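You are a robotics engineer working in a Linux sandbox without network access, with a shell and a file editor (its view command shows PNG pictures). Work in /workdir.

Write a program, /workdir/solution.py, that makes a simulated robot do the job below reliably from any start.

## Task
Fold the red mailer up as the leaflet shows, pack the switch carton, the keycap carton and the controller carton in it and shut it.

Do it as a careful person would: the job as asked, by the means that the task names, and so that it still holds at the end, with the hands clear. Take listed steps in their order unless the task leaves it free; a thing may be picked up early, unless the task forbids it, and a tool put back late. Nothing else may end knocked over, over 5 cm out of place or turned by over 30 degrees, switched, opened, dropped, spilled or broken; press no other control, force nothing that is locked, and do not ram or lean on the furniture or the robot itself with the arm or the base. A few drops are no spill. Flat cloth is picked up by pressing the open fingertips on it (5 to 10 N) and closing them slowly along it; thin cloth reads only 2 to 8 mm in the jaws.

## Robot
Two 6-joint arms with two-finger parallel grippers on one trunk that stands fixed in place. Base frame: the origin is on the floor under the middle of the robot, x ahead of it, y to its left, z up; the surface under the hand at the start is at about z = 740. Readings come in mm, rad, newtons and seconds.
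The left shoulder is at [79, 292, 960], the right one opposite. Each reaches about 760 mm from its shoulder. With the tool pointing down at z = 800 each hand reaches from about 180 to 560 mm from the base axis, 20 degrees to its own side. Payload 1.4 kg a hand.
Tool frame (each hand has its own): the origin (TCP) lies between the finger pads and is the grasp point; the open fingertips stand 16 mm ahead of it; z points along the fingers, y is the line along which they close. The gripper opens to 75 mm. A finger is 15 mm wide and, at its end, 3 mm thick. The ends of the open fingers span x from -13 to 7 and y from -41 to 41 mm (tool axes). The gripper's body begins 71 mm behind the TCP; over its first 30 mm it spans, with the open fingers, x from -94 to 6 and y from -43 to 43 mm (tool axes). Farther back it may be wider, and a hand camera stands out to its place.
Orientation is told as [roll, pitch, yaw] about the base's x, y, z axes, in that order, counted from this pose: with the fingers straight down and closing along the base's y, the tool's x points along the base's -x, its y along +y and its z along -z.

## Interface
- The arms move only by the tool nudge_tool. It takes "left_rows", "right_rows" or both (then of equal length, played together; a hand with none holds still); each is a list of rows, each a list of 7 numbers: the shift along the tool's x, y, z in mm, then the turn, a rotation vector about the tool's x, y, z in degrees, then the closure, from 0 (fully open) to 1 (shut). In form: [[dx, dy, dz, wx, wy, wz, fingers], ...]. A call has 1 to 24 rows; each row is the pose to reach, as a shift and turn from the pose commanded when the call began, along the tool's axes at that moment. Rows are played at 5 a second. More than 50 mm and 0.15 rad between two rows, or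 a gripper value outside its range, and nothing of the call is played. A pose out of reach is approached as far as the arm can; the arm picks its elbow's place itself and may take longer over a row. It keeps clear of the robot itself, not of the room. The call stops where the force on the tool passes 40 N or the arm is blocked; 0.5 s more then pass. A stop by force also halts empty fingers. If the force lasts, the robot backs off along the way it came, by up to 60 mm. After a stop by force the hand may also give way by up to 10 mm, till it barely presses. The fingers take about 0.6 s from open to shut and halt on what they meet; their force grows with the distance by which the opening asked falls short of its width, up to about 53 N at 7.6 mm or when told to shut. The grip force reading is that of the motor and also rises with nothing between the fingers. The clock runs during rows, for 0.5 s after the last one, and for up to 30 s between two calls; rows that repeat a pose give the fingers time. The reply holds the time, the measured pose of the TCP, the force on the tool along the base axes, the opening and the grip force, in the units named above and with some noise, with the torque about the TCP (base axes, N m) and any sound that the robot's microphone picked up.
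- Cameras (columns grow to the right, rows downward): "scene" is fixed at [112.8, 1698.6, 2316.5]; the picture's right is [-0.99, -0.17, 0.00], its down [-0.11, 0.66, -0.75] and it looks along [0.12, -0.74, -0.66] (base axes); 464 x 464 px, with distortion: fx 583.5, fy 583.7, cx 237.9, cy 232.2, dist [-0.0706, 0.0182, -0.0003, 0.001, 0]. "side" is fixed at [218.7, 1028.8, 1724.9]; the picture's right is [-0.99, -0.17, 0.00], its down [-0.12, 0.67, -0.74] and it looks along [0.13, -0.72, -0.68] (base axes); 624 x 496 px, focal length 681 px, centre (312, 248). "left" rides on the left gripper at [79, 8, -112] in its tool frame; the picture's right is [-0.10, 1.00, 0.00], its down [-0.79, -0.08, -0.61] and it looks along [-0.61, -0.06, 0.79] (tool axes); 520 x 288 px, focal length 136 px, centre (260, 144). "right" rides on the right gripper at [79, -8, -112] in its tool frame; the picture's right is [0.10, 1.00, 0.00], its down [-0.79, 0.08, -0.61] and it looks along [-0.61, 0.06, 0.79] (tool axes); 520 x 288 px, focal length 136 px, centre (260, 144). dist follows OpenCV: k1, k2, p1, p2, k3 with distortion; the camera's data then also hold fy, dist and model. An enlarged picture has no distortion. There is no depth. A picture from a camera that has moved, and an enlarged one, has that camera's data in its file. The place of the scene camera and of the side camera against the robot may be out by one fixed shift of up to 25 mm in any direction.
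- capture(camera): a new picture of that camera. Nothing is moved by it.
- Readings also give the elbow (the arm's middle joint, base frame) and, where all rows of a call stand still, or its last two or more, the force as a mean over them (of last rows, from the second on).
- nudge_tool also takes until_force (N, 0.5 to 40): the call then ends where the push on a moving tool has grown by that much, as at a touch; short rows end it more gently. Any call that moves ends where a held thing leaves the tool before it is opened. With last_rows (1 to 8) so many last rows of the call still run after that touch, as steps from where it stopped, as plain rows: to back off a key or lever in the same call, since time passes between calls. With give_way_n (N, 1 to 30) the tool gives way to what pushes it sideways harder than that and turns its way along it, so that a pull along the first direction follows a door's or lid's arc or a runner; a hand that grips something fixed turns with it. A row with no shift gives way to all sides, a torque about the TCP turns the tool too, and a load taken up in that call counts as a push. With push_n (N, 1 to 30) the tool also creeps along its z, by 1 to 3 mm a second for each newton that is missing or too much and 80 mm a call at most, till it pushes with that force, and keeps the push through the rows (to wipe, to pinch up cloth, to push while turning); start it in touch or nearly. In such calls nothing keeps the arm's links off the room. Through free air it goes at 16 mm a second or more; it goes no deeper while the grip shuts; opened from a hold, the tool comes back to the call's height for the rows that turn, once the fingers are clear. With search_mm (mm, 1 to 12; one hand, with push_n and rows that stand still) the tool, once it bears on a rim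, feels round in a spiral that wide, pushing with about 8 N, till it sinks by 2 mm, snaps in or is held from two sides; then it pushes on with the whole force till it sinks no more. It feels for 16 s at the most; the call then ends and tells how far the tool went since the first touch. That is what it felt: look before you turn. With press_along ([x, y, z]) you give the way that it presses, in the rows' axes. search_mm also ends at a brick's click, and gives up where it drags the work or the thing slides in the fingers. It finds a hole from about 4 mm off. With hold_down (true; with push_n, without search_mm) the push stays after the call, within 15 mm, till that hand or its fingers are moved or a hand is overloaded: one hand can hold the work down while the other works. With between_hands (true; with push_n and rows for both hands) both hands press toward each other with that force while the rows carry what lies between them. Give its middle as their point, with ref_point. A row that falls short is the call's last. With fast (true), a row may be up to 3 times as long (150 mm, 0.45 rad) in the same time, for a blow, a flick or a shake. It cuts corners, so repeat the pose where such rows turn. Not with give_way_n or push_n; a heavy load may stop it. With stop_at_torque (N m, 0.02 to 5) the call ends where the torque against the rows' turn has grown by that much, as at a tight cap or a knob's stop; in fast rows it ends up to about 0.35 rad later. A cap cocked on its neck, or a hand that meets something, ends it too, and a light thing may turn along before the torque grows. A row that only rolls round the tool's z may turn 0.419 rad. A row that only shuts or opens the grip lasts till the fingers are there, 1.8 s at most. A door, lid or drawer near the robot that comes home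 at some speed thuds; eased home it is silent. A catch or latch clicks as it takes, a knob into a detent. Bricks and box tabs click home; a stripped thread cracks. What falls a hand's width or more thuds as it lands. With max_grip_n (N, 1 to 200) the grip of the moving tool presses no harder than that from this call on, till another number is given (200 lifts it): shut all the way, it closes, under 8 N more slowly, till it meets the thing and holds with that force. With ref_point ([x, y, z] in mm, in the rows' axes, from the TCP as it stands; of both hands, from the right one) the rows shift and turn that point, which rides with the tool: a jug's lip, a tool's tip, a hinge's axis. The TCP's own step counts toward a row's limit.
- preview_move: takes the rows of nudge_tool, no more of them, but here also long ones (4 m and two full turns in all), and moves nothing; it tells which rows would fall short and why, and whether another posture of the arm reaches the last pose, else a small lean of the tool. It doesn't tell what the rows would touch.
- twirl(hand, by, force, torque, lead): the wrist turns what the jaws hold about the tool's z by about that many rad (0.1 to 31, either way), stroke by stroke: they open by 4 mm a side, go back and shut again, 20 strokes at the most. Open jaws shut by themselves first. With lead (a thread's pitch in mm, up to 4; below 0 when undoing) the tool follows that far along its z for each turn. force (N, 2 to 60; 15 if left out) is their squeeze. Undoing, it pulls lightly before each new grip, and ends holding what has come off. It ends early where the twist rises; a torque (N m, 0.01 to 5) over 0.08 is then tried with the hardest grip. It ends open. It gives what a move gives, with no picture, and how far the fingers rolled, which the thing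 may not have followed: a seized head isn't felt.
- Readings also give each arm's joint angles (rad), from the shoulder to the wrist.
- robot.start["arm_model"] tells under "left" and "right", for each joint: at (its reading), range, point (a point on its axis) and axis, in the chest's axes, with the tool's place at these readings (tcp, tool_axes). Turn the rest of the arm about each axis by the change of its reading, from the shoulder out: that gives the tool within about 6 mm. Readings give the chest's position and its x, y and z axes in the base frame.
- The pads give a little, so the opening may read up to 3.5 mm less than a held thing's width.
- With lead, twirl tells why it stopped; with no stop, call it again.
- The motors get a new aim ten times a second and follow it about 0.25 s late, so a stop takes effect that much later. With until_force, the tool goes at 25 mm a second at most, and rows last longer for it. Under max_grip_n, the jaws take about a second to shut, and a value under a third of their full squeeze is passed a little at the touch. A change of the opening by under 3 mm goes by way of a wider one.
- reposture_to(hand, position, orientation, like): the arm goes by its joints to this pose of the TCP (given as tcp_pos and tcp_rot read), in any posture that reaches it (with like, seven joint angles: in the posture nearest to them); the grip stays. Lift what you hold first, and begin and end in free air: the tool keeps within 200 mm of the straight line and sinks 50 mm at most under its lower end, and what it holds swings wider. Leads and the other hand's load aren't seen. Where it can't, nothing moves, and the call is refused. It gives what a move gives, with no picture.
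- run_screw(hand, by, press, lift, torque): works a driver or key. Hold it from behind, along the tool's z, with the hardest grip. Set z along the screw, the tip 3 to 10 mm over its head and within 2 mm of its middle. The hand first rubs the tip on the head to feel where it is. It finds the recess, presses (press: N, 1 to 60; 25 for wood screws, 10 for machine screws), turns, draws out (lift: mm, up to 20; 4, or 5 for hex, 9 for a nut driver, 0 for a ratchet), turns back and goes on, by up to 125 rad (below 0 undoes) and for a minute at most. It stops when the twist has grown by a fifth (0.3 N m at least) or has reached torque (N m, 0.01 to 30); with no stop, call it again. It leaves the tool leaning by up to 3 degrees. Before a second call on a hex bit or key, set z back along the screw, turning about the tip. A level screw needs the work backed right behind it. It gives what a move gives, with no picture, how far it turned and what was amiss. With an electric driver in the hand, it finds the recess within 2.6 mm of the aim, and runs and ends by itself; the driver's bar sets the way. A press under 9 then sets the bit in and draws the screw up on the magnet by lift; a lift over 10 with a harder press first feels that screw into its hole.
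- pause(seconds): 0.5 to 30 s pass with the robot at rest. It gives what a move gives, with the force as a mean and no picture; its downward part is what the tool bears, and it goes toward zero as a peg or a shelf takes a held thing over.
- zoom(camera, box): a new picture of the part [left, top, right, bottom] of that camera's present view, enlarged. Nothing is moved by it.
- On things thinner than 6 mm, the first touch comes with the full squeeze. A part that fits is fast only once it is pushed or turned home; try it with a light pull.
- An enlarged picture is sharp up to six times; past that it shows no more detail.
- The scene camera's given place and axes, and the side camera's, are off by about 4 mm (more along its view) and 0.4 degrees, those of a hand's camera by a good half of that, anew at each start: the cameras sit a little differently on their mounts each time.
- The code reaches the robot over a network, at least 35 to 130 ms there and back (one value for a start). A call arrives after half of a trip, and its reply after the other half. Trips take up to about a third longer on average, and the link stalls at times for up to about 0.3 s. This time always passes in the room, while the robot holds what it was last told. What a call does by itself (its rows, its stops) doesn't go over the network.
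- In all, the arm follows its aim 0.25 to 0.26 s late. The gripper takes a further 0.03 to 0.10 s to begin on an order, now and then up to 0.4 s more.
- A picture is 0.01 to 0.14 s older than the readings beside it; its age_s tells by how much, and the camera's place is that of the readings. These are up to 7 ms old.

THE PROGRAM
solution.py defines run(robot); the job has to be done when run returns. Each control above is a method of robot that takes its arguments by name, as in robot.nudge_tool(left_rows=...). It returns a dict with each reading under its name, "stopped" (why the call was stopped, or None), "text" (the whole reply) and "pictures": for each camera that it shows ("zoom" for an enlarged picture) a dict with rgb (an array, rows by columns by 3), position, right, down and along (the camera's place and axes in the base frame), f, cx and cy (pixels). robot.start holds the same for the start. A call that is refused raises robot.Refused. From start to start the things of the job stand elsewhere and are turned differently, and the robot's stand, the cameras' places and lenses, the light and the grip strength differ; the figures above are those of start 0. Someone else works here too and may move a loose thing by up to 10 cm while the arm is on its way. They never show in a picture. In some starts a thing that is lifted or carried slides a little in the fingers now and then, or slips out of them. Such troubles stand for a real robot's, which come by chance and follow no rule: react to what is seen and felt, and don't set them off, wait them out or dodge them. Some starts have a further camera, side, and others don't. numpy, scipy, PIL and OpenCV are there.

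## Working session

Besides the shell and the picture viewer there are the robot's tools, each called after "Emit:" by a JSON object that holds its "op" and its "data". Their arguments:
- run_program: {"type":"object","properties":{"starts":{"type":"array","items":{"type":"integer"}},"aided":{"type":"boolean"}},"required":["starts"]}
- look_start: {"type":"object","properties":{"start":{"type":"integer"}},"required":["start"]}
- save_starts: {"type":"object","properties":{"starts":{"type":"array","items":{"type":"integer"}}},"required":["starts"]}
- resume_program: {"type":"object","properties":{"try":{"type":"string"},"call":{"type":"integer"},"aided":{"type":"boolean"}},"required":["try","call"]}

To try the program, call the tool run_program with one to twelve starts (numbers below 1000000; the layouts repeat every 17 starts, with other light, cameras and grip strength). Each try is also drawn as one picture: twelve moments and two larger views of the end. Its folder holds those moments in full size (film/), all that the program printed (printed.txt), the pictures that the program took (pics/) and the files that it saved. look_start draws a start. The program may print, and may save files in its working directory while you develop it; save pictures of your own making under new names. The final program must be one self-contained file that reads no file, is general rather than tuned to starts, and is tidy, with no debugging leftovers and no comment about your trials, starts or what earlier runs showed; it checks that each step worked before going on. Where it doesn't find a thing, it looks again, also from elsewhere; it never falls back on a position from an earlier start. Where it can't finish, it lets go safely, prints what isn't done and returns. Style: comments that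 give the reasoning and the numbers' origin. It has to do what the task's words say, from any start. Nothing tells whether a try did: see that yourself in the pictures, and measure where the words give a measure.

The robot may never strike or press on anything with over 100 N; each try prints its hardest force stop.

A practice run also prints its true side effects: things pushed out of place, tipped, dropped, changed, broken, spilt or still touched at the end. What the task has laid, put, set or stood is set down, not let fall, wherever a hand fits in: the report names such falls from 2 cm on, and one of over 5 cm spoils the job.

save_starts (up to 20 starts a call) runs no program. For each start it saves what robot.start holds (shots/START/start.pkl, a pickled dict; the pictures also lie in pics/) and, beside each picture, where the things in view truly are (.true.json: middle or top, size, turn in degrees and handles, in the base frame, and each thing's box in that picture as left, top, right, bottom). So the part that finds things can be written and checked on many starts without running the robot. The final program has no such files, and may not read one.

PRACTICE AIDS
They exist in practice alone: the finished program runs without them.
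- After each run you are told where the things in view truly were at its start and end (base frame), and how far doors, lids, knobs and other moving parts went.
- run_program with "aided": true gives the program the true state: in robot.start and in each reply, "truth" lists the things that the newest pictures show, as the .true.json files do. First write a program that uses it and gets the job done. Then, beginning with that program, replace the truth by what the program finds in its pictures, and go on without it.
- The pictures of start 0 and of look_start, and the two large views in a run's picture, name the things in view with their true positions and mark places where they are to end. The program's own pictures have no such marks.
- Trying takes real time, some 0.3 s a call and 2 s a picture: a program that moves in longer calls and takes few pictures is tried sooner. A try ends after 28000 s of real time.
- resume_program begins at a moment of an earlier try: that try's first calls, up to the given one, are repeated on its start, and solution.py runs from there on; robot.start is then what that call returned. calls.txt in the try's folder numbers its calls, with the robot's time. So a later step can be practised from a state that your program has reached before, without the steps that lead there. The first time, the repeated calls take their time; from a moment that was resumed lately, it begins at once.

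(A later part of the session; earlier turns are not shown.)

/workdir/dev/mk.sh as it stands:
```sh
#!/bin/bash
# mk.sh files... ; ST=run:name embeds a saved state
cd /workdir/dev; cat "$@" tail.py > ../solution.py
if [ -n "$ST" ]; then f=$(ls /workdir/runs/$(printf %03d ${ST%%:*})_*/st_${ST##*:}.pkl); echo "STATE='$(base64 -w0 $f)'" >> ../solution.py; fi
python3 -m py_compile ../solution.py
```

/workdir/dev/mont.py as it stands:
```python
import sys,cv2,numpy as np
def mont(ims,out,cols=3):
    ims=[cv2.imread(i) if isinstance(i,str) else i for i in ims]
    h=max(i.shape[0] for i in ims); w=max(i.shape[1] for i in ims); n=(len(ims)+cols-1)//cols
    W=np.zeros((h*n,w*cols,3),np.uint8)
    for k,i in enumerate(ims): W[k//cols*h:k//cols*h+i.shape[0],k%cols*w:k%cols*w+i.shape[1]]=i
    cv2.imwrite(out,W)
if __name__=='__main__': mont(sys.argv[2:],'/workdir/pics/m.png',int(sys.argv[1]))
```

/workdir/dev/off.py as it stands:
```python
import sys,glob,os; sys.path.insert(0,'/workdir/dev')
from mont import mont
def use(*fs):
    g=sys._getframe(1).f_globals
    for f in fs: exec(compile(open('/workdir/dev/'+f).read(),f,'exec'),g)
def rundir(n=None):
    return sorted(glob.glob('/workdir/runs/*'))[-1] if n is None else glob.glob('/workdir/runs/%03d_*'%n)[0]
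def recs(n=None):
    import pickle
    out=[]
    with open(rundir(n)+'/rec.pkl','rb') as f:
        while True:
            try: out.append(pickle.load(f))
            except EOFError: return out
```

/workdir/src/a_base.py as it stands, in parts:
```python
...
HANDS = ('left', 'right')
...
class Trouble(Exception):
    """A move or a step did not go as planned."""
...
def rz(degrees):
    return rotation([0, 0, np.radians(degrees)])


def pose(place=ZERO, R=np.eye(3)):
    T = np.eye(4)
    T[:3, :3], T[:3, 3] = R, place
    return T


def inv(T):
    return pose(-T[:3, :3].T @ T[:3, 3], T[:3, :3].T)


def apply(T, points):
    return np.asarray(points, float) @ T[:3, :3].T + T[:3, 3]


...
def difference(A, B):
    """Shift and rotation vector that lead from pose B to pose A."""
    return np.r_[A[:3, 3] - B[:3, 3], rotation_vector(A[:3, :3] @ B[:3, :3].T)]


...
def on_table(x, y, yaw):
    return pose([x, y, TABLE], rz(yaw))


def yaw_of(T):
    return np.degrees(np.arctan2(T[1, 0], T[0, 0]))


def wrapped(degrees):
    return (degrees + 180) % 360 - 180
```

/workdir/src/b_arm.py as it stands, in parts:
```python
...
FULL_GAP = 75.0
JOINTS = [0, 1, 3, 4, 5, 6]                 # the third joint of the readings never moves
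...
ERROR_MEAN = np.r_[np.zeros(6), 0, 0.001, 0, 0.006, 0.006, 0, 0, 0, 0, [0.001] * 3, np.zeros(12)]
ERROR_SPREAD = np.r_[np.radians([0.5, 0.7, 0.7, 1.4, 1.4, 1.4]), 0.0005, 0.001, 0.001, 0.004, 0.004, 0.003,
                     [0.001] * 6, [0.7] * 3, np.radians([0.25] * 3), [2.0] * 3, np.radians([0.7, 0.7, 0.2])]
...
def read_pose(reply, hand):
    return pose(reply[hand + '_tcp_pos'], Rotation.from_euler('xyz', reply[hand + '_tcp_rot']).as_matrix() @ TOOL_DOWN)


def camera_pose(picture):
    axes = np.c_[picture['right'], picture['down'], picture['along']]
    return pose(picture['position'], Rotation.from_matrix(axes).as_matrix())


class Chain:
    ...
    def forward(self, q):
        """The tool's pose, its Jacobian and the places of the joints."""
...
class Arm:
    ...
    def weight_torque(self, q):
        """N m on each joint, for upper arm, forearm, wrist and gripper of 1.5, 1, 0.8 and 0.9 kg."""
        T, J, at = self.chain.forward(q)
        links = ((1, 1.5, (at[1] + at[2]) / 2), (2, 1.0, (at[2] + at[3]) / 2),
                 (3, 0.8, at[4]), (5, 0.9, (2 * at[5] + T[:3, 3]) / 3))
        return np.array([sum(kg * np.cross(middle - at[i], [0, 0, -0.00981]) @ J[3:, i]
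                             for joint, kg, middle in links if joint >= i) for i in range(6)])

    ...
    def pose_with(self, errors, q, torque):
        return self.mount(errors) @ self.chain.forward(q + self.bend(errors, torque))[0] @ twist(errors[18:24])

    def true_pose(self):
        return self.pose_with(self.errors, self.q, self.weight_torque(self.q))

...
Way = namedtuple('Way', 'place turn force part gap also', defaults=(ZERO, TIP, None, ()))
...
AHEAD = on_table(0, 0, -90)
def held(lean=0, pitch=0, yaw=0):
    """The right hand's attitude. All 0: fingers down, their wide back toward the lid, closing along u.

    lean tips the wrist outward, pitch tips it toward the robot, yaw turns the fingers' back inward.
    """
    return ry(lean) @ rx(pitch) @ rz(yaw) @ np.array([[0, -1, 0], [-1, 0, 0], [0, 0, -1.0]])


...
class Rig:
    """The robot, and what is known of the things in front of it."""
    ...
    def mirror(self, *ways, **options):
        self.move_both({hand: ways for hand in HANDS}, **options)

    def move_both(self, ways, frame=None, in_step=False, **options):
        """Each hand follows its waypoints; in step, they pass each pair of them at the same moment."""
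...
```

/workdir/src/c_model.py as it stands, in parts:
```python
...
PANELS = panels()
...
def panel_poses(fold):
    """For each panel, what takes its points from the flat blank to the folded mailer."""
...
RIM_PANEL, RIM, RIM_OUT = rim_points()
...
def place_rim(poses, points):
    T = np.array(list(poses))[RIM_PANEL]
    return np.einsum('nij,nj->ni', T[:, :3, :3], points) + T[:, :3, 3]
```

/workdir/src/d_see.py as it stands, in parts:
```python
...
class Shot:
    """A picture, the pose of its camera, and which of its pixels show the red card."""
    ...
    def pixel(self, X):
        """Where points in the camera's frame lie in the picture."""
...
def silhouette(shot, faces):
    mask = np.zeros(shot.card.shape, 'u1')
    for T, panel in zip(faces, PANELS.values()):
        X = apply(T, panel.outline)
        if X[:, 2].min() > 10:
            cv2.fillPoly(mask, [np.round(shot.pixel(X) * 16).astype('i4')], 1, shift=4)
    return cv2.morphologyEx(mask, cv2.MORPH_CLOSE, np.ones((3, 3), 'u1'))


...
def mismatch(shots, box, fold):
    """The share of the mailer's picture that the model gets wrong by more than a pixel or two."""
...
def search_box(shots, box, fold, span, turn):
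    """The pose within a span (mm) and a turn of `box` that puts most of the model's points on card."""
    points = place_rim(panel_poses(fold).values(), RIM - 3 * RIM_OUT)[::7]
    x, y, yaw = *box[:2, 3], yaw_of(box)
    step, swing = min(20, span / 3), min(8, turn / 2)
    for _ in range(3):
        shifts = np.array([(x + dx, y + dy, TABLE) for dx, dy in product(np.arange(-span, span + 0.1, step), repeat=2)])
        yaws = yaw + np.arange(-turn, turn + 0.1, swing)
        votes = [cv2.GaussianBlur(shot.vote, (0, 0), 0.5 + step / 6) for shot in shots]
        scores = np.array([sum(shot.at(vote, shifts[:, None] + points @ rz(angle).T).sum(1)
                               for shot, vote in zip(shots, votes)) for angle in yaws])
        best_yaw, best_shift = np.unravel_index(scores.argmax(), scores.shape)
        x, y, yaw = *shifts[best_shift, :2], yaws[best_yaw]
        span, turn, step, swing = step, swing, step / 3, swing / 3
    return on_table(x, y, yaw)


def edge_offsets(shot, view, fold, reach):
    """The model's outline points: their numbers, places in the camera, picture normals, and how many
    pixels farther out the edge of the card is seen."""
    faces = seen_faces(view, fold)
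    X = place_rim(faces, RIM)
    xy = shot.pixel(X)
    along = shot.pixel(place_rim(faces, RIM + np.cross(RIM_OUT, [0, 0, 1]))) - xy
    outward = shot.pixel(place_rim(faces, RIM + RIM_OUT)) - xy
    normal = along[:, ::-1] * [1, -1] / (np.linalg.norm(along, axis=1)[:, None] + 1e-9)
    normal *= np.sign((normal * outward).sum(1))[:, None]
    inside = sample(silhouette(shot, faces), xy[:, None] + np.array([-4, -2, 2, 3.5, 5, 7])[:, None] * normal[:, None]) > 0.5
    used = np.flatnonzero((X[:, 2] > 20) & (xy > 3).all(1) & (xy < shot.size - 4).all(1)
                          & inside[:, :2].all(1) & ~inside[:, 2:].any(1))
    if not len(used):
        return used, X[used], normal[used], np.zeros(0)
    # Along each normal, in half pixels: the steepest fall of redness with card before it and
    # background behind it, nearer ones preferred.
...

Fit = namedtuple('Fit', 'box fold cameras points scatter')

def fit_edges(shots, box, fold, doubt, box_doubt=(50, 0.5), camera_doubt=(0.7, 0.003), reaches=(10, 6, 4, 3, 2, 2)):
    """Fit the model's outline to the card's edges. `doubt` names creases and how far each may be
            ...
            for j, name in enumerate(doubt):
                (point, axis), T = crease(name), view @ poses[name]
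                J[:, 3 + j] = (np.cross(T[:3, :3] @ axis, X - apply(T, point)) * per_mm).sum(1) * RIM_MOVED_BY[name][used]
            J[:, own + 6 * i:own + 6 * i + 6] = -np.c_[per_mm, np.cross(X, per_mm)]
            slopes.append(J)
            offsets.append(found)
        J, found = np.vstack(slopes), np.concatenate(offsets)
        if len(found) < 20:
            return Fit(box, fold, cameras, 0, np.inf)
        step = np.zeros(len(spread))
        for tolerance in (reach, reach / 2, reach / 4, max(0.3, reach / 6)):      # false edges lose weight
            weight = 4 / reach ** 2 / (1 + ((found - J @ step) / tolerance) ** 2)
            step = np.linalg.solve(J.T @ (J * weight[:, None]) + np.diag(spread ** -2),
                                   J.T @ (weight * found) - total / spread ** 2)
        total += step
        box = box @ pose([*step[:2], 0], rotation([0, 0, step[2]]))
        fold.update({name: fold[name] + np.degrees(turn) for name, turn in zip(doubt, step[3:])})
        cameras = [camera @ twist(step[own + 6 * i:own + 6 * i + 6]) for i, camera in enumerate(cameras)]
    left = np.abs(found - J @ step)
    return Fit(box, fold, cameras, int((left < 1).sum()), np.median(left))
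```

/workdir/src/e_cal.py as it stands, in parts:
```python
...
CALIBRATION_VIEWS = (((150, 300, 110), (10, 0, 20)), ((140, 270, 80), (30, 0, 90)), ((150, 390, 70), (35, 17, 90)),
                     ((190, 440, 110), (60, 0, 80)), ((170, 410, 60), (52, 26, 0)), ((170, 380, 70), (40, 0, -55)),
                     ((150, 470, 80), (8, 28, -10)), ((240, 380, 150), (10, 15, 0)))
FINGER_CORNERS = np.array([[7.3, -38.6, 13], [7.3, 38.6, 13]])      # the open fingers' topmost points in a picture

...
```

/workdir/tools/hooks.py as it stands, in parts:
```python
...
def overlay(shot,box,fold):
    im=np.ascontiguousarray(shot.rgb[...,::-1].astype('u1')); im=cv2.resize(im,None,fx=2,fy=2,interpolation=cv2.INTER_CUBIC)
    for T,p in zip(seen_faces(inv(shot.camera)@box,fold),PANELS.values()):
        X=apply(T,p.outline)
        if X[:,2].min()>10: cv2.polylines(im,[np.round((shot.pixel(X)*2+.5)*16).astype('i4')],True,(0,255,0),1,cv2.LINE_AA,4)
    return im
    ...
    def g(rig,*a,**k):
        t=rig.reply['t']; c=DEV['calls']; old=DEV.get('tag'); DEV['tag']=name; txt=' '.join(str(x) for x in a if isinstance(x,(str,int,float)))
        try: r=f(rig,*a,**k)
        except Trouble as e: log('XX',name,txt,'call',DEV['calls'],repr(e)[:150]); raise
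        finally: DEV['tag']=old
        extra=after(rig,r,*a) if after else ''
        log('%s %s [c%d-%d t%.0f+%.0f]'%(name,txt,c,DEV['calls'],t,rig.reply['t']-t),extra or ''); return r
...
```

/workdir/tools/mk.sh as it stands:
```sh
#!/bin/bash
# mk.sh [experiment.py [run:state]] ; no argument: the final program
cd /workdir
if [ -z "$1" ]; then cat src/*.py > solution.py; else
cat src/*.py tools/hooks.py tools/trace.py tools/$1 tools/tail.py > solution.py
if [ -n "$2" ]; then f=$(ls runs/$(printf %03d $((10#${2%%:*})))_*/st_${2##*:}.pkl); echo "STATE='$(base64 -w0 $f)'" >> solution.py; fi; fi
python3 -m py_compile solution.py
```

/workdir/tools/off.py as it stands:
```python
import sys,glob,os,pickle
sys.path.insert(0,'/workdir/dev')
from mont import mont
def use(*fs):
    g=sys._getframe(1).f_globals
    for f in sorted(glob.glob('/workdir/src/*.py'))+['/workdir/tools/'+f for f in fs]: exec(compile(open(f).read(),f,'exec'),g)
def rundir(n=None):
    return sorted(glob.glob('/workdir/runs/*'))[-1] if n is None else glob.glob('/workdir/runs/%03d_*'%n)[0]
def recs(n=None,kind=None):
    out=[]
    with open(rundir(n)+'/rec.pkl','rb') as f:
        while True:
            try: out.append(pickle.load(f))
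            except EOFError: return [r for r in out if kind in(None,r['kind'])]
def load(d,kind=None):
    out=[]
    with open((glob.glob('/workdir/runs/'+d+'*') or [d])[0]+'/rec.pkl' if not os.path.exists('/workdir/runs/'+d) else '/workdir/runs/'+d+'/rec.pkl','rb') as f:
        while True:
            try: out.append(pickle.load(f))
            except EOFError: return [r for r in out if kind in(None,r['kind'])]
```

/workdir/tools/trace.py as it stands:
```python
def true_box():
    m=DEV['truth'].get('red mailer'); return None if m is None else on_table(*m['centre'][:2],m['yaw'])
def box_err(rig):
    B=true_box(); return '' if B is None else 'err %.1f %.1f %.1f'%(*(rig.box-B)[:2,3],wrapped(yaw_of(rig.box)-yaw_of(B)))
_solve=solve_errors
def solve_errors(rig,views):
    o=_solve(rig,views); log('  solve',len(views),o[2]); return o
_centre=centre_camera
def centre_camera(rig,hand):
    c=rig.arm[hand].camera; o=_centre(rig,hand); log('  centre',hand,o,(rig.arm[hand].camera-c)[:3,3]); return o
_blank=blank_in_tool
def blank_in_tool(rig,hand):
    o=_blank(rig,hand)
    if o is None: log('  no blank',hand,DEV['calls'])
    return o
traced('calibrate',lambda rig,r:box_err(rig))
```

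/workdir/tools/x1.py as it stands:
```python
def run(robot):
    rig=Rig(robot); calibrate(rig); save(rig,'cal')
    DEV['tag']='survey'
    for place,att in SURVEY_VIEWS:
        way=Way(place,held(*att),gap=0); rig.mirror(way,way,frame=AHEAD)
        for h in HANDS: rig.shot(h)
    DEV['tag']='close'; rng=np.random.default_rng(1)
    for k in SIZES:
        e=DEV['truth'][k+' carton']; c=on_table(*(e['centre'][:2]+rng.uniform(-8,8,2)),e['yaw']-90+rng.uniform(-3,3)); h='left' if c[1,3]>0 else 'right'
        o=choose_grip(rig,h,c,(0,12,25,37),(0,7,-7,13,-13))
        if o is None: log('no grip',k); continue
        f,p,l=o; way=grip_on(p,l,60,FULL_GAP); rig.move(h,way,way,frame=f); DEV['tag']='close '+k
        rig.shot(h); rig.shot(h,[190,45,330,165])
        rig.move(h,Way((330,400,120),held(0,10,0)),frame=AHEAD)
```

View /workdir/pics/m.png

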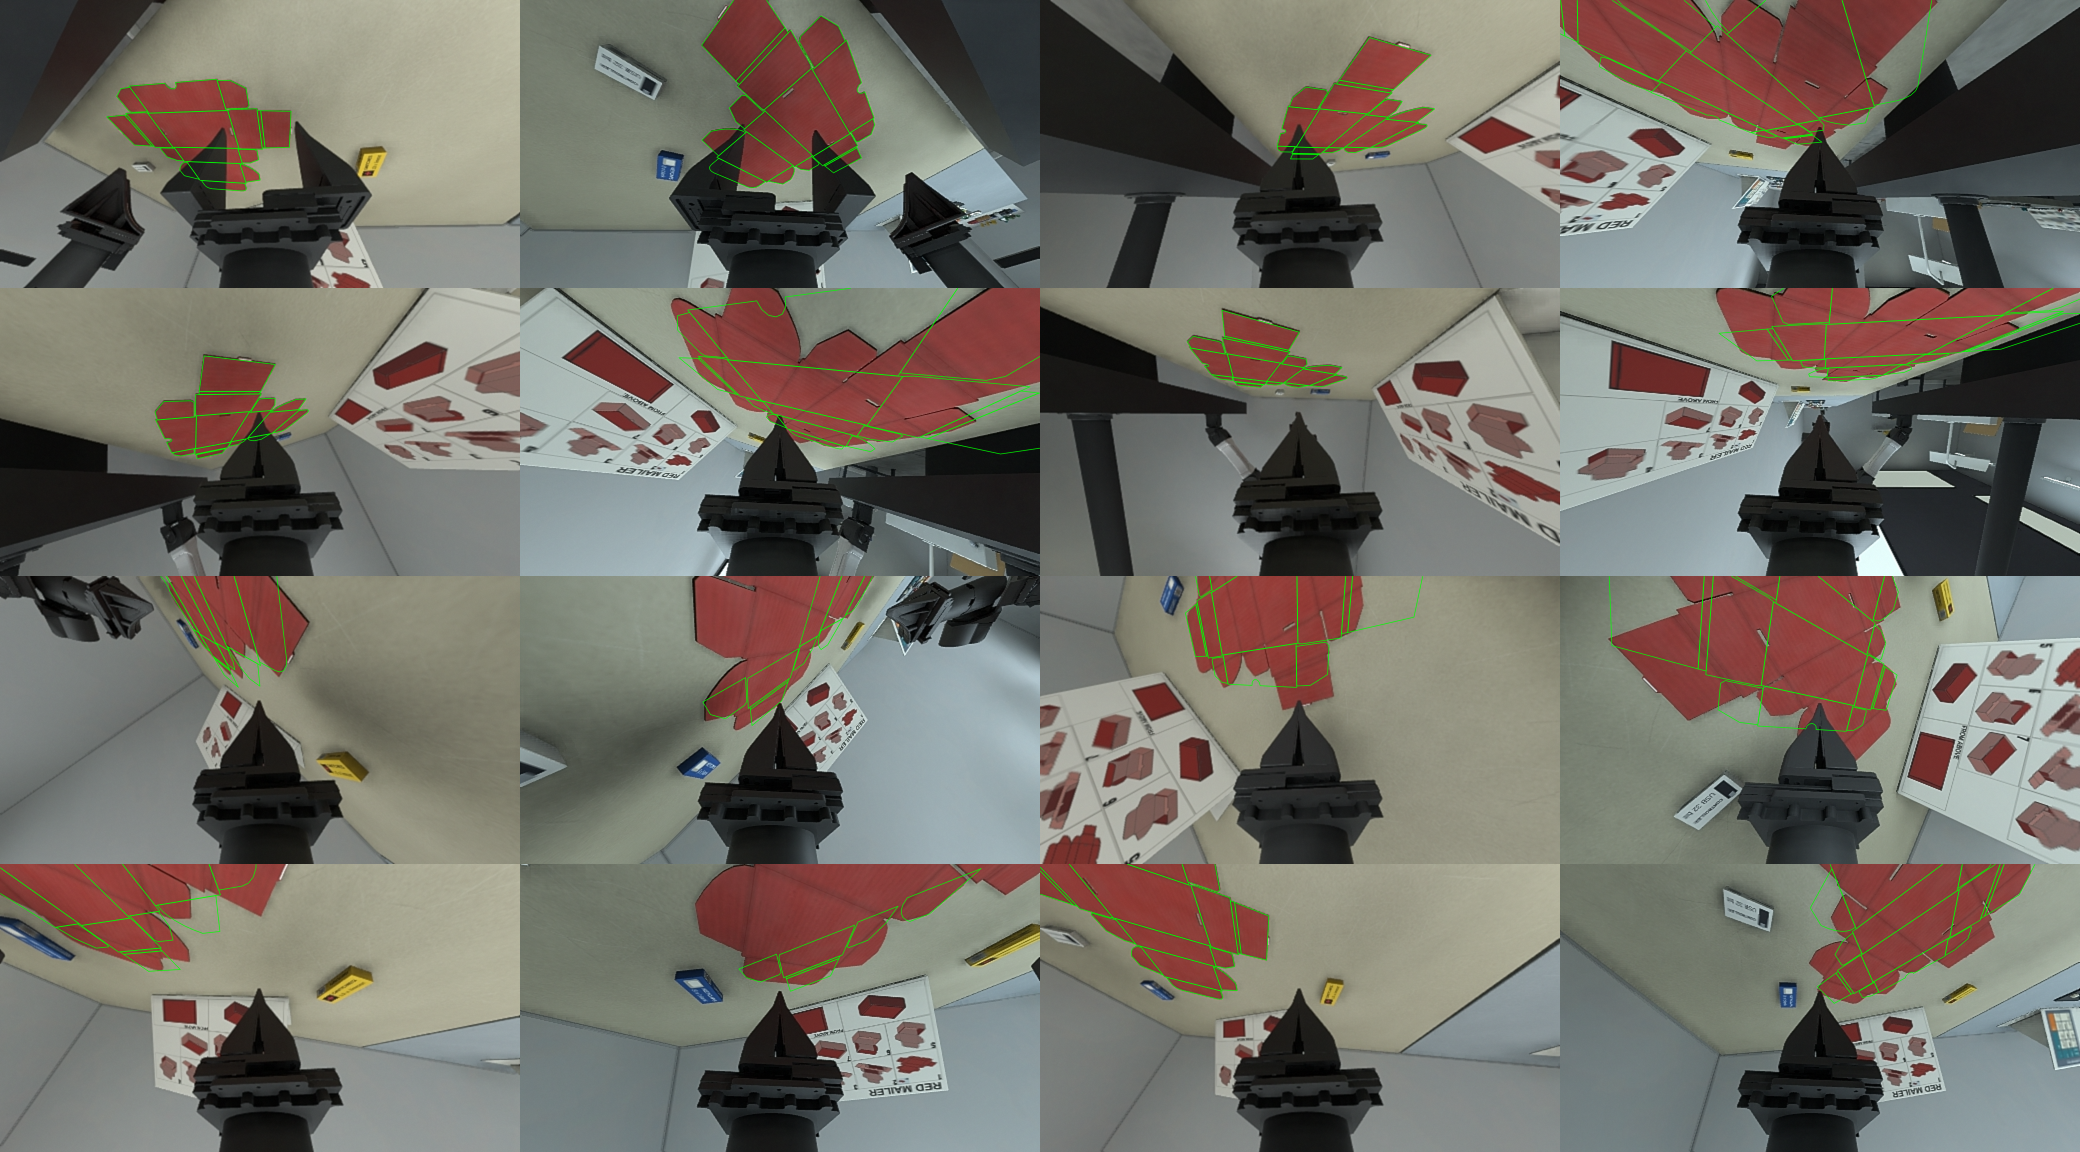

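```bash
cd /workdir; python3 - <<'EOF'
s=open('src/d_see.py').read()
s=s.replace("Fit = namedtuple('Fit', 'box fold cameras points scatter')","Fit = namedtuple('Fit', 'box fold cameras points scatter covariance')")
s=s.replace("return Fit(box, fold, cameras, 0, np.inf)","return Fit(box, fold, cameras, 0, np.inf, np.diag(spread ** 2))")
s=s.replace("""            step = np.linalg.solve(J.T @ (J * weight[:, None]) + np.diag(spread ** -2),
                                   J.T @ (weight * found) - total / spread ** 2)
""","""            covariance = np.linalg.inv(J.T @ (J * weight[:, None]) + np.diag(spread ** -2))
            step = covariance @ (J.T @ (weight * found) - total / spread ** 2)
""")
s=s.replace("np.median(left))","np.median(left), covariance)")
open('src/d_see.py','w').write(s)
s=open('src/e_cal.py').read()
i=s.index('def blank_in_tool')
s=s[:i]+'''# The arm's readings and weight torques, the camera's pose against the blank, and what turns an error
# of that pose into multiples of its spread.
View = namedtuple('View', 'hand q torque camera weight')


def view_blank(rig, hand):
    """See the flat blank where it was last seen or else anywhere before the robot. None if it fails."""
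    arm, shot = rig.arm[hand], rig.shot(hand)
    read = shot.camera
    for guess, span, turn in ((rig.box, 24, 6), (on_table(360, 0, 0), 200, 180)):
        shot.camera = read
        guess = search_box([shot], guess, {}, span, turn)
        fit = fit_edges([shot], guess, {}, {}, (0.01, 1e-5), (30, 0.1), (24, 16, 12, 8, 5, 3, 2, 2, 2))
        shot.camera = fit.cameras[0]
        if fit.points > 60 and fit.scatter < 0.3 and mismatch([shot], fit.box, {}) < 0.04:
            rig.box = guess
            # On top of the fit's own spread, an arm repeats itself to 0.5 mm and 0.002 rad.
            covariance = fit.covariance[3:, 3:] + np.diag(np.repeat([0.5, 0.002], 3) ** 2)
            return View(hand, arm.q, arm.weight_torque(arm.q), inv(fit.box) @ shot.camera,
                        np.linalg.inv(np.linalg.cholesky(covariance)))
    return None


def solve_errors(rig, views):
    """Fit both arms' errors and the blank's pose to the views; tell how far each view is off."""
    count = len(ERROR_MEAN)

    def unpack(x):
        errors = {hand: ERROR_MEAN + ERROR_SPREAD * x[i * count:(i + 1) * count] for i, hand in enumerate(HANDS)}
        return errors, rig.box @ pose([*x[-3:-1], 0], rz(x[-1]))

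    def misses(x):
        errors, box = unpack(x)
        cameras = [rig.arm[v.hand].pose_with(errors[v.hand], v.q, v.torque) @ rig.arm[v.hand].camera for v in views]
        return np.concatenate([x[:-3]] + [view.weight @ difference(inv(box @ view.camera) @ camera, np.eye(4))
                                          for view, camera in zip(views, cameras)])

    fit = least_squares(misses, np.zeros(2 * count + 3), max_nfev=6)
    return (*unpack(fit.x), np.linalg.norm(fit.fun[2 * count:].reshape(-1, 6), axis=1))


def calibrate(rig):
    """Find the flat blank and, from it, the errors of both arms."""
    views, centred = [], set()
    rig.mirror(Way((200, 300, 190), held(), gap=FULL_GAP), frame=AHEAD)
    for place, attitude in CALIBRATION_VIEWS:
        way = Way(place, held(*attitude))
        rig.move_both({hand: [way._replace(gap=0 if hand in centred else FULL_GAP), way] for hand in HANDS}, AHEAD)
        centred |= {hand for hand in HANDS if hand not in centred and centre_camera(rig, hand)}
        views += filter(None, [view_blank(rig, hand) for hand in HANDS])
    # Views that disagree with the rest are dropped one by one.
    while len(centred) == 2 and all(sum(view.hand == hand for view in views) >= 6 for hand in HANDS):
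        errors, box, off = solve_errors(rig, views)
        if off.max() < 5:
            rig.box = box
            for hand, arm in rig.arm.items():
                arm.errors = errors[hand]
                arm.aim = arm.pose_with(arm.errors, arm.q_aim, arm.weight_torque(arm.q_aim))
            return
        views.pop(off.argmax())
    raise Trouble('the flat mailer was not seen well enough')


'''
open('src/e_cal.py','w').write(s)
EOF
sed -i 's/blank_in_tool/view_blank/g' tools/trace.py
cat > tools/t4.py <<'EOF'
from off import *
use('hooks.py')
class R: pass
for d in sys.argv[1:]:
    n=int(d.split('start')[1]); rs=load(d,'shot'); r=R(); r.start=pickle.load(open('/workdir/shots/%d/start.pkl'%(n%17),'rb')); rig=Rig(r); views=[]; ok=''
    for r in rs:
        if r['pic']['f']>200: continue
        h=r['hand']; a=rig.arm[h]; a.q=r['q']; a.camera=inv(a.true_pose())@r['camera']
        rig.shot=lambda h:Shot(r['pic'],r['camera'])
        v=view_blank(rig,h); ok+=h[0] if v else '-'
        if v: views.append(v)
    e,B,off=solve_errors(rig,views); m=r['truth']['red mailer']
    print(d,ok,off.round(1),B[:2,3].round(1),round(yaw_of(B),1),m['centre'],m['yaw'])
    for h in HANDS:
        print('   ',h,np.array([np.linalg.svd(np.linalg.inv(v.weight)[:3])[1][0] for v in views if v.hand==h]).round(1),((e[h]-ERROR_MEAN)/ERROR_SPREAD).std().round(2))
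EOF
cd tools; time python3 t4.py 071_start{0,2,4,7,14,16}
```

```text
071_start0 lrlrlrlrlrlrlrlr [1.7 2.3 0.8 1.5 2.1 0.8 0.4 0.9 2.  0.8 2.  1.9 1.7 0.9 1.4 1.3] [297.8  74.9] -104.1 [309.0, 72.0, 741.0] -105.0
    left [1.1 0.8 0.6 0.9 1.4 0.9 1.1 1.8] 0.76
    right [1.1 0.9 1.1 1.4 2.1 1.1 2.8 1.7] 0.49
071_start2 --lrlrlrlrlrlrlr [1.1 0.9 0.9 1.  1.8 0.6 1.8 1.4 1.3 1.4 1.6 0.7 1.5 1.1] [440.2  57. ] -105.8 [439.0, 47.0, 741.0] -107.0
    left [1.1 0.8 0.8 1.  1.3 1.1 1.5] 0.75
    right [0.8 0.8 0.9 1.7 1.1 1.7 1.1] 0.85
071_start4 -rlrlrlrlrlrlrlr [2.3 1.2 1.7 0.5 2.4 1.2 1.1 1.9 2.2 1.2 1.7 1.  2.6 0.9 0.7] [335.2 -15.2] -66.2 [339.0, -17.0, 741.0] -67.0
    left [0.7 0.8 0.9 1.3 1.  1.5 1.4] 0.54
    right [1.4 0.9 0.7 0.8 1.  1.2 1.6 1.7] 0.79
071_start7 lrlrlrlr--lr--lr [2.1 2.9 1.3 0.8 1.3 1.3 1.4 1.5 0.7 1.7 0.6 1.6] [388.7 -98.2] 30.0 [390.0, -100.0, 741.0] 30.0
    left [1.1 0.9 1.  1.2 1.8 2.1] 0.41
    right [0.9 1.2 0.9 1.3 0.9 3.5] 1.38
071_start14 lrlrlrlrlrlrlrlr [2.2 2.  1.1 1.3 1.4 2.3 1.  1.  1.4 2.  1.  1.5 1.5 2.  0.9 2. ] [317.5 -45.3] -111.5 [320.0, -44.0, 741.0] -111.0
    left [1.4 1.1 0.9 1.  2.1 1.2 1.6 2. ] 0.53
    right [0.9 0.7 0.6 0.8 0.9 0.9 1.5 1.5] 0.67
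071_start16 lrlrlrlrlrlr-rlr [4.7 4.8 3.8 5.4 2.3 1.4 3.  3.8 3.7 4.3 3.5 4.7 3.3 2.7 3.9] [365.5  66.6] -104.8 [352.0, 54.0, 741.0] -105.0
    left [1.4 0.8 0.6 0.8 0.7 0.9 1.7] 2.01
    right [1.3 0.8 0.9 1.3 1.7 1.1 1.5 1.2] 2.65
real	0m37.985s
user	0m39.072s
sys	0m1.264s
```

```bash
cd /workdir; cat > tools/t5.py <<'EOF'
from off import *
use('hooks.py')
np.set_printoptions(precision=2,suppress=True,linewidth=150)
class R: pass
for d in sys.argv[1:]:
    n=int(d.split('start')[1]); rs=load(d,'shot'); r=R(); r.start=pickle.load(open('/workdir/shots/%d/start.pkl'%(n%17),'rb')); rig=Rig(r); views=[]; ok=''
    print(r.start['chest position'],r.start['chest axes'],{k:v for k,v in r.start['pictures']['left'].items() if k in('f','cx','cy','dist')})
    for m in load(d,'move')[::3]:
        print([np.abs(difference(rig.arm[h].chain.forward(np.array(m['r'][h+'_joint angles'])[JOINTS])[0],read_pose(m['r'],h))*[1,1,1,200,200,200]).max().round(1) for h in HANDS])
    for r in rs:
        if r['pic']['f']>200: continue
        h=r['hand']; a=rig.arm[h]; a.q=r['q']; a.camera=inv(a.true_pose())@r['camera']
        rig.shot=lambda h:Shot(r['pic'],r['camera'])
        v=view_blank(rig,h); ok+=h[0] if v else '-'
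        if v: views.append(v)
    e,B,off=solve_errors(rig,views)
    for v in views:
        a=rig.arm[v.hand]; x=difference(inv(B@v.camera)@a.pose_with(e[v.hand],v.q,v.torque)@a.camera,np.eye(4)); y=difference(inv(true_box if 0 else on_table(*r['truth']['red mailer']['centre'][:2],r['truth']['red mailer']['yaw'])@v.camera)@a.pose_with(ERROR_MEAN,v.q,v.torque)@a.camera,np.eye(4)); print(v.hand[0],x[:3],np.degrees(x[3:]),y[:3],np.degrees(y[3:]))
    for h in HANDS: print((e[h]-ERROR_MEAN)/ERROR_SPREAD)
EOF
cd tools; python3 t5.py 071_start16
```

```text
[-0.0, 0.1, 959.9] [[1.0, -0.0002, 0.0], [0.0002, 1.0, 0.0], [0.0, 0.0, 1.0]] {'f': 135.7, 'cx': 260.0, 'cy': 144.0}
[np.float64(0.4), np.float64(0.3)]
[np.float64(0.2), np.float64(0.3)]
[np.float64(0.4), np.float64(0.4)]
l [-3.41  1.09 -0.19] [ 0.15 -0.1   0.17] [ 0.92 -4.83  2.63] [-2.01 -3.29  1.77]
r [ 3.37 -1.12 -0.38] [-0.19  0.03  0.05] [14.53 -9.07  2.69] [-3.64 -1.47  2.25]
l [-0.18  2.03  1.29] [ 0.11  0.13 -0.06] [ 2.95 -0.21  5.66] [-2.4  -1.25  3.71]
r [2.14 2.49 1.07] [-0.07 -0.19  0.11] [13.97  3.88  5.71] [-1.59 -3.59 -0.38]
l [ 0.6   0.52 -0.03] [ 0.26  0.09 -0.05] [3.25 0.02 2.17] [-2.08 -1.24  3.63]
r [-0.3   0.45 -0.18] [-0.06 -0.01  0.13] [12.61  5.42  0.92] [-1.29 -3.58 -0.17]
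l [-1.39 -0.27 -1.59] [0.   0.12 0.22] [ 4.8  -4.64 -0.89] [-1.42 -1.72  4.61]
r [ 1.61 -0.24 -1.89] [ 0.1   0.03 -0.18] [11.92 -3.43 -3.15] [ 0.47 -1.47 -0.6 ]
l [ 0.59 -1.41 -0.93] [-0.25  0.11  0.32] [ 8.16 -3.81 -6.64] [-1.15 -3.81  2.85]
r [-2.33  0.68  0.08] [ 0.34  0.27 -0.06] [ 4.54 -6.11 -7.  ] [-2.22  0.01  0.89]
l [ 1.74 -0.08  0.17] [-0.32 -0.05 -0.22] [14.57 -2.01 -0.  ] [-0.56 -4.07  1.96]
r [-2.63  1.25  0.36] [-0.07 -0.07  0.05] [-7.21 -6.88  1.31] [-2.1   0.34  1.91]
r [ 1.15 -1.94 -0.73] [-0.25  0.18  0.09] [10.64 -6.87 -4.43] [-3.33 -0.99  3.61]
l [ 0.21  1.04 -1.64] [0.21 0.21 0.12] [ 6.29 -3.93  0.15] [-1.89 -2.86  1.81]
r [-1.19  0.42 -1.62] [-0.31 -0.22  0.07] [ 7.06 -7.74 -1.06] [-3.63 -1.98  2.23]
[-0.28  1.32 -1.54  2.17  1.05  2.05 -0.   -0.83  0.14 -0.2  -0.82 -0.03  0.    0.11 -0.13  0.09  0.04 -0.29  0.56  0.01  0.95  0.58  0.7  -0.37
  9.2   5.35 -0.72 -0.06 -0.75  0.11]
[ 0.71  2.83 -2.74  3.09 -0.37 -2.08  0.   -1.31 -0.01  0.67 -1.71 -0.14 -0.    0.23 -0.22  0.13 -0.06 -0.43  0.87 -0.46  3.21  0.34  0.39 -0.25
 12.44  3.94 -0.79 -0.57 -1.17  0.29]
```

```bash
cd /workdir; sed -i "s/fit = least_squares(misses, np.zeros(2 \* count + 3), max_nfev=6)/fit = least_squares(misses, np.zeros(2 * count + 3), method='lm', ftol=1e-3)/" src/e_cal.py; cd tools; time python3 t4.py 071_start{0,2,4,7,14,16}
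cat > t6.py <<'EOF'
from off import *
use('hooks.py')
ims=[]
for d,calls in(('071_start2',(4,6)),('071_start4',(4,)),('071_start7',(17,18,23,24)),('071_start16',(23,))):
  for r in load(d,'shot'):
    if r['call'] not in calls: continue
    shot=Shot(r['pic'],r['camera']); m=r['truth']['red mailer']
    guess = search_box([shot], on_table(*m['centre'][:2],m['yaw']), {}, 24, 6)
    fit = fit_edges([shot], guess, {}, {}, (0.01, 1e-5), (30, 0.1), (24, 16, 12, 8, 5, 3, 2, 2, 2))
    shot.camera=fit.cameras[0]
    print(r['call'],r['hand'],guess[:2,3].round(),round(yaw_of(guess)),fit.points,round(fit.scatter,2),round(mismatch([shot],fit.box,{}),3))
    ims.append(cv2.resize(overlay(shot,fit.box,{}),None,fx=.5,fy=.5,interpolation=cv2.INTER_AREA))
mont(ims,'/workdir/pics/m.png',3)
EOF
python3 t6.py
```

```text
071_start0 lrlrlrlrlrlrlrlr [1.7 2.3 0.8 1.5 2.1 0.8 0.4 0.9 2.  0.8 2.  1.9 1.7 0.9 1.4 1.3] [297.8  74.9] -104.1 [309.0, 72.0, 741.0] -105.0
    left [1.1 0.8 0.6 0.9 1.4 0.9 1.1 1.8] 0.76
    right [1.1 0.9 1.1 1.4 2.1 1.1 2.8 1.7] 0.49
071_start2 --lrlrlrlrlrlrlr [1.1 0.9 0.9 1.  1.7 0.6 1.8 1.4 1.3 1.4 1.5 0.8 1.6 1. ] [440.1  57. ] -105.8 [439.0, 47.0, 741.0] -107.0
    left [1.1 0.8 0.8 1.  1.3 1.1 1.5] 0.75
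    right [0.8 0.8 0.9 1.7 1.1 1.7 1.1] 0.85
071_start4 -rlrlrlrlrlrlrlr [2.3 1.4 1.7 0.4 2.4 1.2 1.1 1.9 2.1 1.2 1.7 1.  2.5 0.8 0.7] [337.7 -14.4] -66.1 [339.0, -17.0, 741.0] -67.0
    left [0.7 0.8 0.9 1.3 1.  1.5 1.4] 0.6
    right [1.4 0.9 0.7 0.8 1.  1.2 1.6 1.7] 0.7
071_start7 lrlrlrlr--lr--lr [2.2 2.7 1.  1.  1.1 1.4 1.3 1.4 0.9 1.4 0.5 1.2] [398.5 -93.8] 30.5 [390.0, -100.0, 741.0] 30.0
    left [1.1 0.9 1.  1.2 1.8 2.1] 0.51
    right [0.9 1.2 0.9 1.3 0.9 3.5] 0.89
071_start14 lrlrlrlrlrlrlrlr [2.2 2.  1.1 1.3 1.4 2.3 1.  1.  1.4 2.  1.  1.5 1.5 2.  0.9 2. ] [317.5 -45.3] -111.5 [320.0, -44.0, 741.0] -111.0
    left [1.4 1.1 0.9 1.  2.1 1.2 1.6 2. ] 0.53
    right [0.9 0.7 0.6 0.8 0.9 0.9 1.5 1.5] 0.67
071_start16 lrlrlrlrlrlr-rlr [2.9 1.8 1.1 0.9 1.3 1.5 0.8 0.7 1.9 1.5 1.6 1.4 1.2 1.2 1.6] [336.1  50.7] -105.4 [352.0, 54.0, 741.0] -105.0
    left [1.4 0.8 0.6 0.8 0.7 0.9 1.7] 0.77
    right [1.3 0.8 0.9 1.3 1.7 1.1 1.5 1.2] 0.85
4 left [443.  31.] -106 161 0.07 0.008
6 right [439.  27.] -111 198 0.06 0.008
4 left [345. -27.] -66 243 0.07 0.004
17 left [ 372. -106.] 26 146 0.07 0.085
18 right [ 355. -108.] 29 185 0.06 0.003
23 left [ 387. -102.] 30 134 0.08 0.062
24 right [ 357. -107.] 28 135 0.04 0.507
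23 left [348.  57.] -108 178 0.04 0.052
real	0m33.444s
user	0m31.455s
sys	0m1.478s
```

View /workdir/pics/m.png

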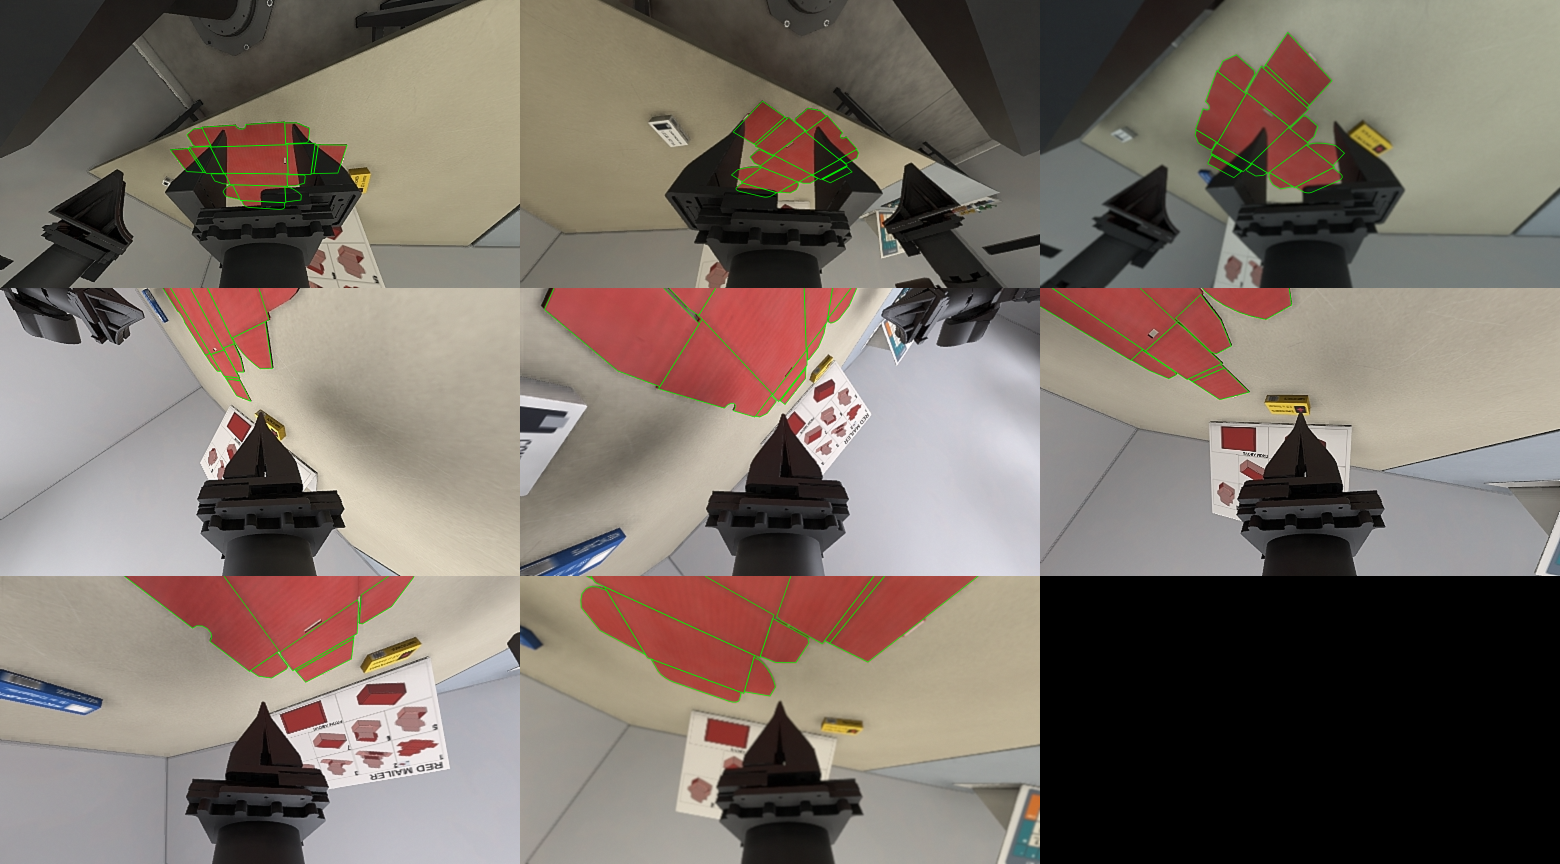

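```bash
cd /workdir; python3 - <<'EOF'
s=open('src/d_see.py').read()
s=s.replace("""    for T, panel in zip(faces, PANELS.values()):
        X = apply(T, panel.outline)
        if X[:, 2].min() > 10:
            cv2.fillPoly(mask, [np.round(shot.pixel(X) * 16).astype('i4')], 1, shift=4)
""","""    X = place_rim(faces, RIM)
    xy = np.round(shot.pixel(X).clip(-9999, 9999) * 16).astype('i4')
    for index in np.unique(RIM_PANEL[X[:, 2] > 10]):
        cv2.fillPoly(mask, [xy[(RIM_PANEL == index) & (X[:, 2] > 10)]], 1, shift=4)
""")
s=s.replace("points = place_rim(panel_poses(fold).values(), RIM - 3 * RIM_OUT)[::7]","points = place_rim(panel_poses(fold).values(), RIM - np.resize([3, 12, 22], (len(RIM), 1)) * RIM_OUT)[::5]")
open('src/d_see.py','w').write(s)
EOF
cd tools; time python3 t4.py 071_start{0,2,4,7,14,16}; python3 t6.py
cat > t7.py <<'EOF'
from off import *
use('hooks.py')
T=pickle.load(open('/workdir/dev/truth.pkl','rb')); print(len(RIM))
for n in range(17):
    s=pickle.load(open('/workdir/shots/%d/start.pkl'%n,'rb')); m=T[n]['red mailer']; o=[]
    for h in HANDS:
        sh=Shot(s['pictures'][h],camera_pose(s['pictures'][h])); g=search_box([sh],on_table(360,0,0),{},200,180); o.append((*(g[:2,3]-m['centre'][:2]).round().tolist(),round(wrapped(yaw_of(g)-m['yaw']))))
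    print(n,o)
EOF
time python3 t7.py
```

```text
071_start0 lrlrlrlrlrlrlrlr [1.7 2.3 0.7 1.5 2.1 0.8 0.4 0.9 2.  0.8 2.  1.9 1.7 0.8 1.4 1.3] [297.7  74.9] -104.1 [309.0, 72.0, 741.0] -105.0
    left [1.1 0.8 0.6 0.9 1.4 0.9 1.1 1.8] 0.75
    right [1.1 0.9 1.1 1.4 2.  1.1 2.8 1.7] 0.49
071_start2 --lrlrlrlrlrlrlr [1.1 1.  0.9 1.  1.7 0.5 1.8 1.3 1.3 1.5 1.5 0.8 1.5 1. ] [440.2  57.1] -105.8 [439.0, 47.0, 741.0] -107.0
    left [1.1 0.8 0.8 1.  1.3 1.1 1.5] 0.74
    right [0.8 0.8 0.9 2.9 1.1 1.7 1.1] 0.85
071_start4 lrlrlrlrlrlrlrlr [1.7 2.3 1.1 1.7 0.6 2.4 1.2 1.1 1.7 2.1 1.2 1.7 1.  2.5 0.9 0.7] [337.6 -14.4] -66.1 [339.0, -17.0, 741.0] -67.0
    left [1.1 0.7 0.8 0.9 1.3 1.  1.5 1.4] 0.63
    right [1.4 0.9 0.7 0.8 1.  1.2 1.6 1.7] 0.71
071_start7 lrlrlrlrlrlrlrlr [2.  2.5 1.2 1.2 1.4 1.4 1.4 1.6 2.  0.9 1.2 1.5 0.9 0.9 0.8 1.1] [398.8 -93.6] 30.5 [390.0, -100.0, 741.0] 30.0
    left [1.1 0.9 1.  1.2 2.1 1.8 2.3 2. ] 0.55
    right [0.9 1.2 0.9 1.3 1.6 0.9 2.6 3.5] 0.89
071_start14 lrlrlrlrlrlrlrlr [2.3 2.  1.1 1.3 1.4 2.3 1.  1.  1.4 1.9 1.  1.5 1.5 2.  0.9 2.1] [317.5 -45.3] -111.5 [320.0, -44.0, 741.0] -111.0
    left [1.4 1.1 0.9 1.  2.1 1.3 1.6 2. ] 0.53
    right [0.9 0.7 0.6 0.8 1.1 0.9 1.5 1.5] 0.66
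071_start16 lrlrlrlrlrlrlrlr [2.9 1.8 1.3 0.9 1.5 1.5 1.  0.7 1.8 1.5 1.6 1.4 1.2 1.2 1.2 1.7] [336.2  50.4] -105.4 [352.0, 54.0, 741.0] -105.0
    left [1.4 0.8 0.6 0.8 0.7 0.9 1.4 1.7] 0.8
    right [1.3 0.8 0.9 1.3 1.8 1.1 1.4 1.2] 0.85
4 left [440.  29.] -105 164 0.07 0.008
6 right [436.  28.] -113 194 0.06 0.008
4 left [344. -26.] -66 244 0.07 0.004
17 left [ 385. -105.] 29 160 0.06 0.007
18 right [ 355. -116.] 33 185 0.06 0.002
23 left [ 388. -102.] 29 137 0.08 0.003
24 right [ 355. -124.] 33 136 0.04 0.003
23 left [348.  57.] -108 180 0.04 0.002
1290
0 [(18.0, -14.0, 2), (4.0, 10.0, 1)]
1 [(-9.0, 6.0, 1), (-24.0, -3.0, 4)]
2 [(5.0, -20.0, 2), (-10.0, -20.0, -2)]
3 [(0.0, 15.0, -2), (-6.0, -5.0, 1)]
4 [(8.0, -14.0, 1), (-17.0, 8.0, 3)]
5 [(-2.0, -15.0, -1), (-2.0, -4.0, 3)]
6 [(-0.0, 4.0, -3), (-3.0, 11.0, -1)]
7 [(8.0, -4.0, 1), (-30.0, 9.0, 0)]
8 [(8.0, -38.0, 1), (20.0, -0.0, 2)]
9 [(11.0, -13.0, 3), (-2.0, 9.0, 5)]
10 [(14.0, -16.0, 0), (-21.0, -21.0, -1)]
11 [(2.0, 0.0, -3), (11.0, 7.0, -1)]
12 [(1.0, -6.0, 1), (17.0, 18.0, 2)]
13 [(-14.0, -6.0, 0), (13.0, 8.0, -1)]
14 [(0.0, -7.0, 2), (13.0, 2.0, -3)]
15 [(9.0, -13.0, 1), (13.0, 14.0, -2)]
16 [(1.0, -25.0, -2), (30.0, 19.0, -3)]
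real	0m34.518s
user	0m33.506s
sys	0m1.523s

real	0m20.274s
user	0m15.555s
sys	0m5.880s
```

```bash
cd /workdir; python3 - <<'EOF'
s=open('src/e_cal.py').read()
s=s.replace("""    views, centred = [], set()
""","""    views, centred = [], set()
    rig.box = search_box([rig.shot(hand) for hand in HANDS], *ANYWHERE)
""")
s=s.replace("""    for guess, span, turn in ((rig.box, 24, 6), (on_table(360, 0, 0), 200, 180)):
        shot.camera = read
        guess = search_box([shot], guess, {}, span, turn)
""","""    for search in ((rig.box, {}, 30, 8), ANYWHERE):
        shot.camera = read
        guess = search_box([shot], *search)
""")
s=s.replace("FINGER_CORNERS =","ANYWHERE = on_table(360, 0, 0), {}, 200, 180      # a search for the flat blank over all that the hands reach\nFINGER_CORNERS =",1)
open('src/e_cal.py','w').write(s)
EOF
tools/mk.sh x1.py
```

```text
(no output)
```

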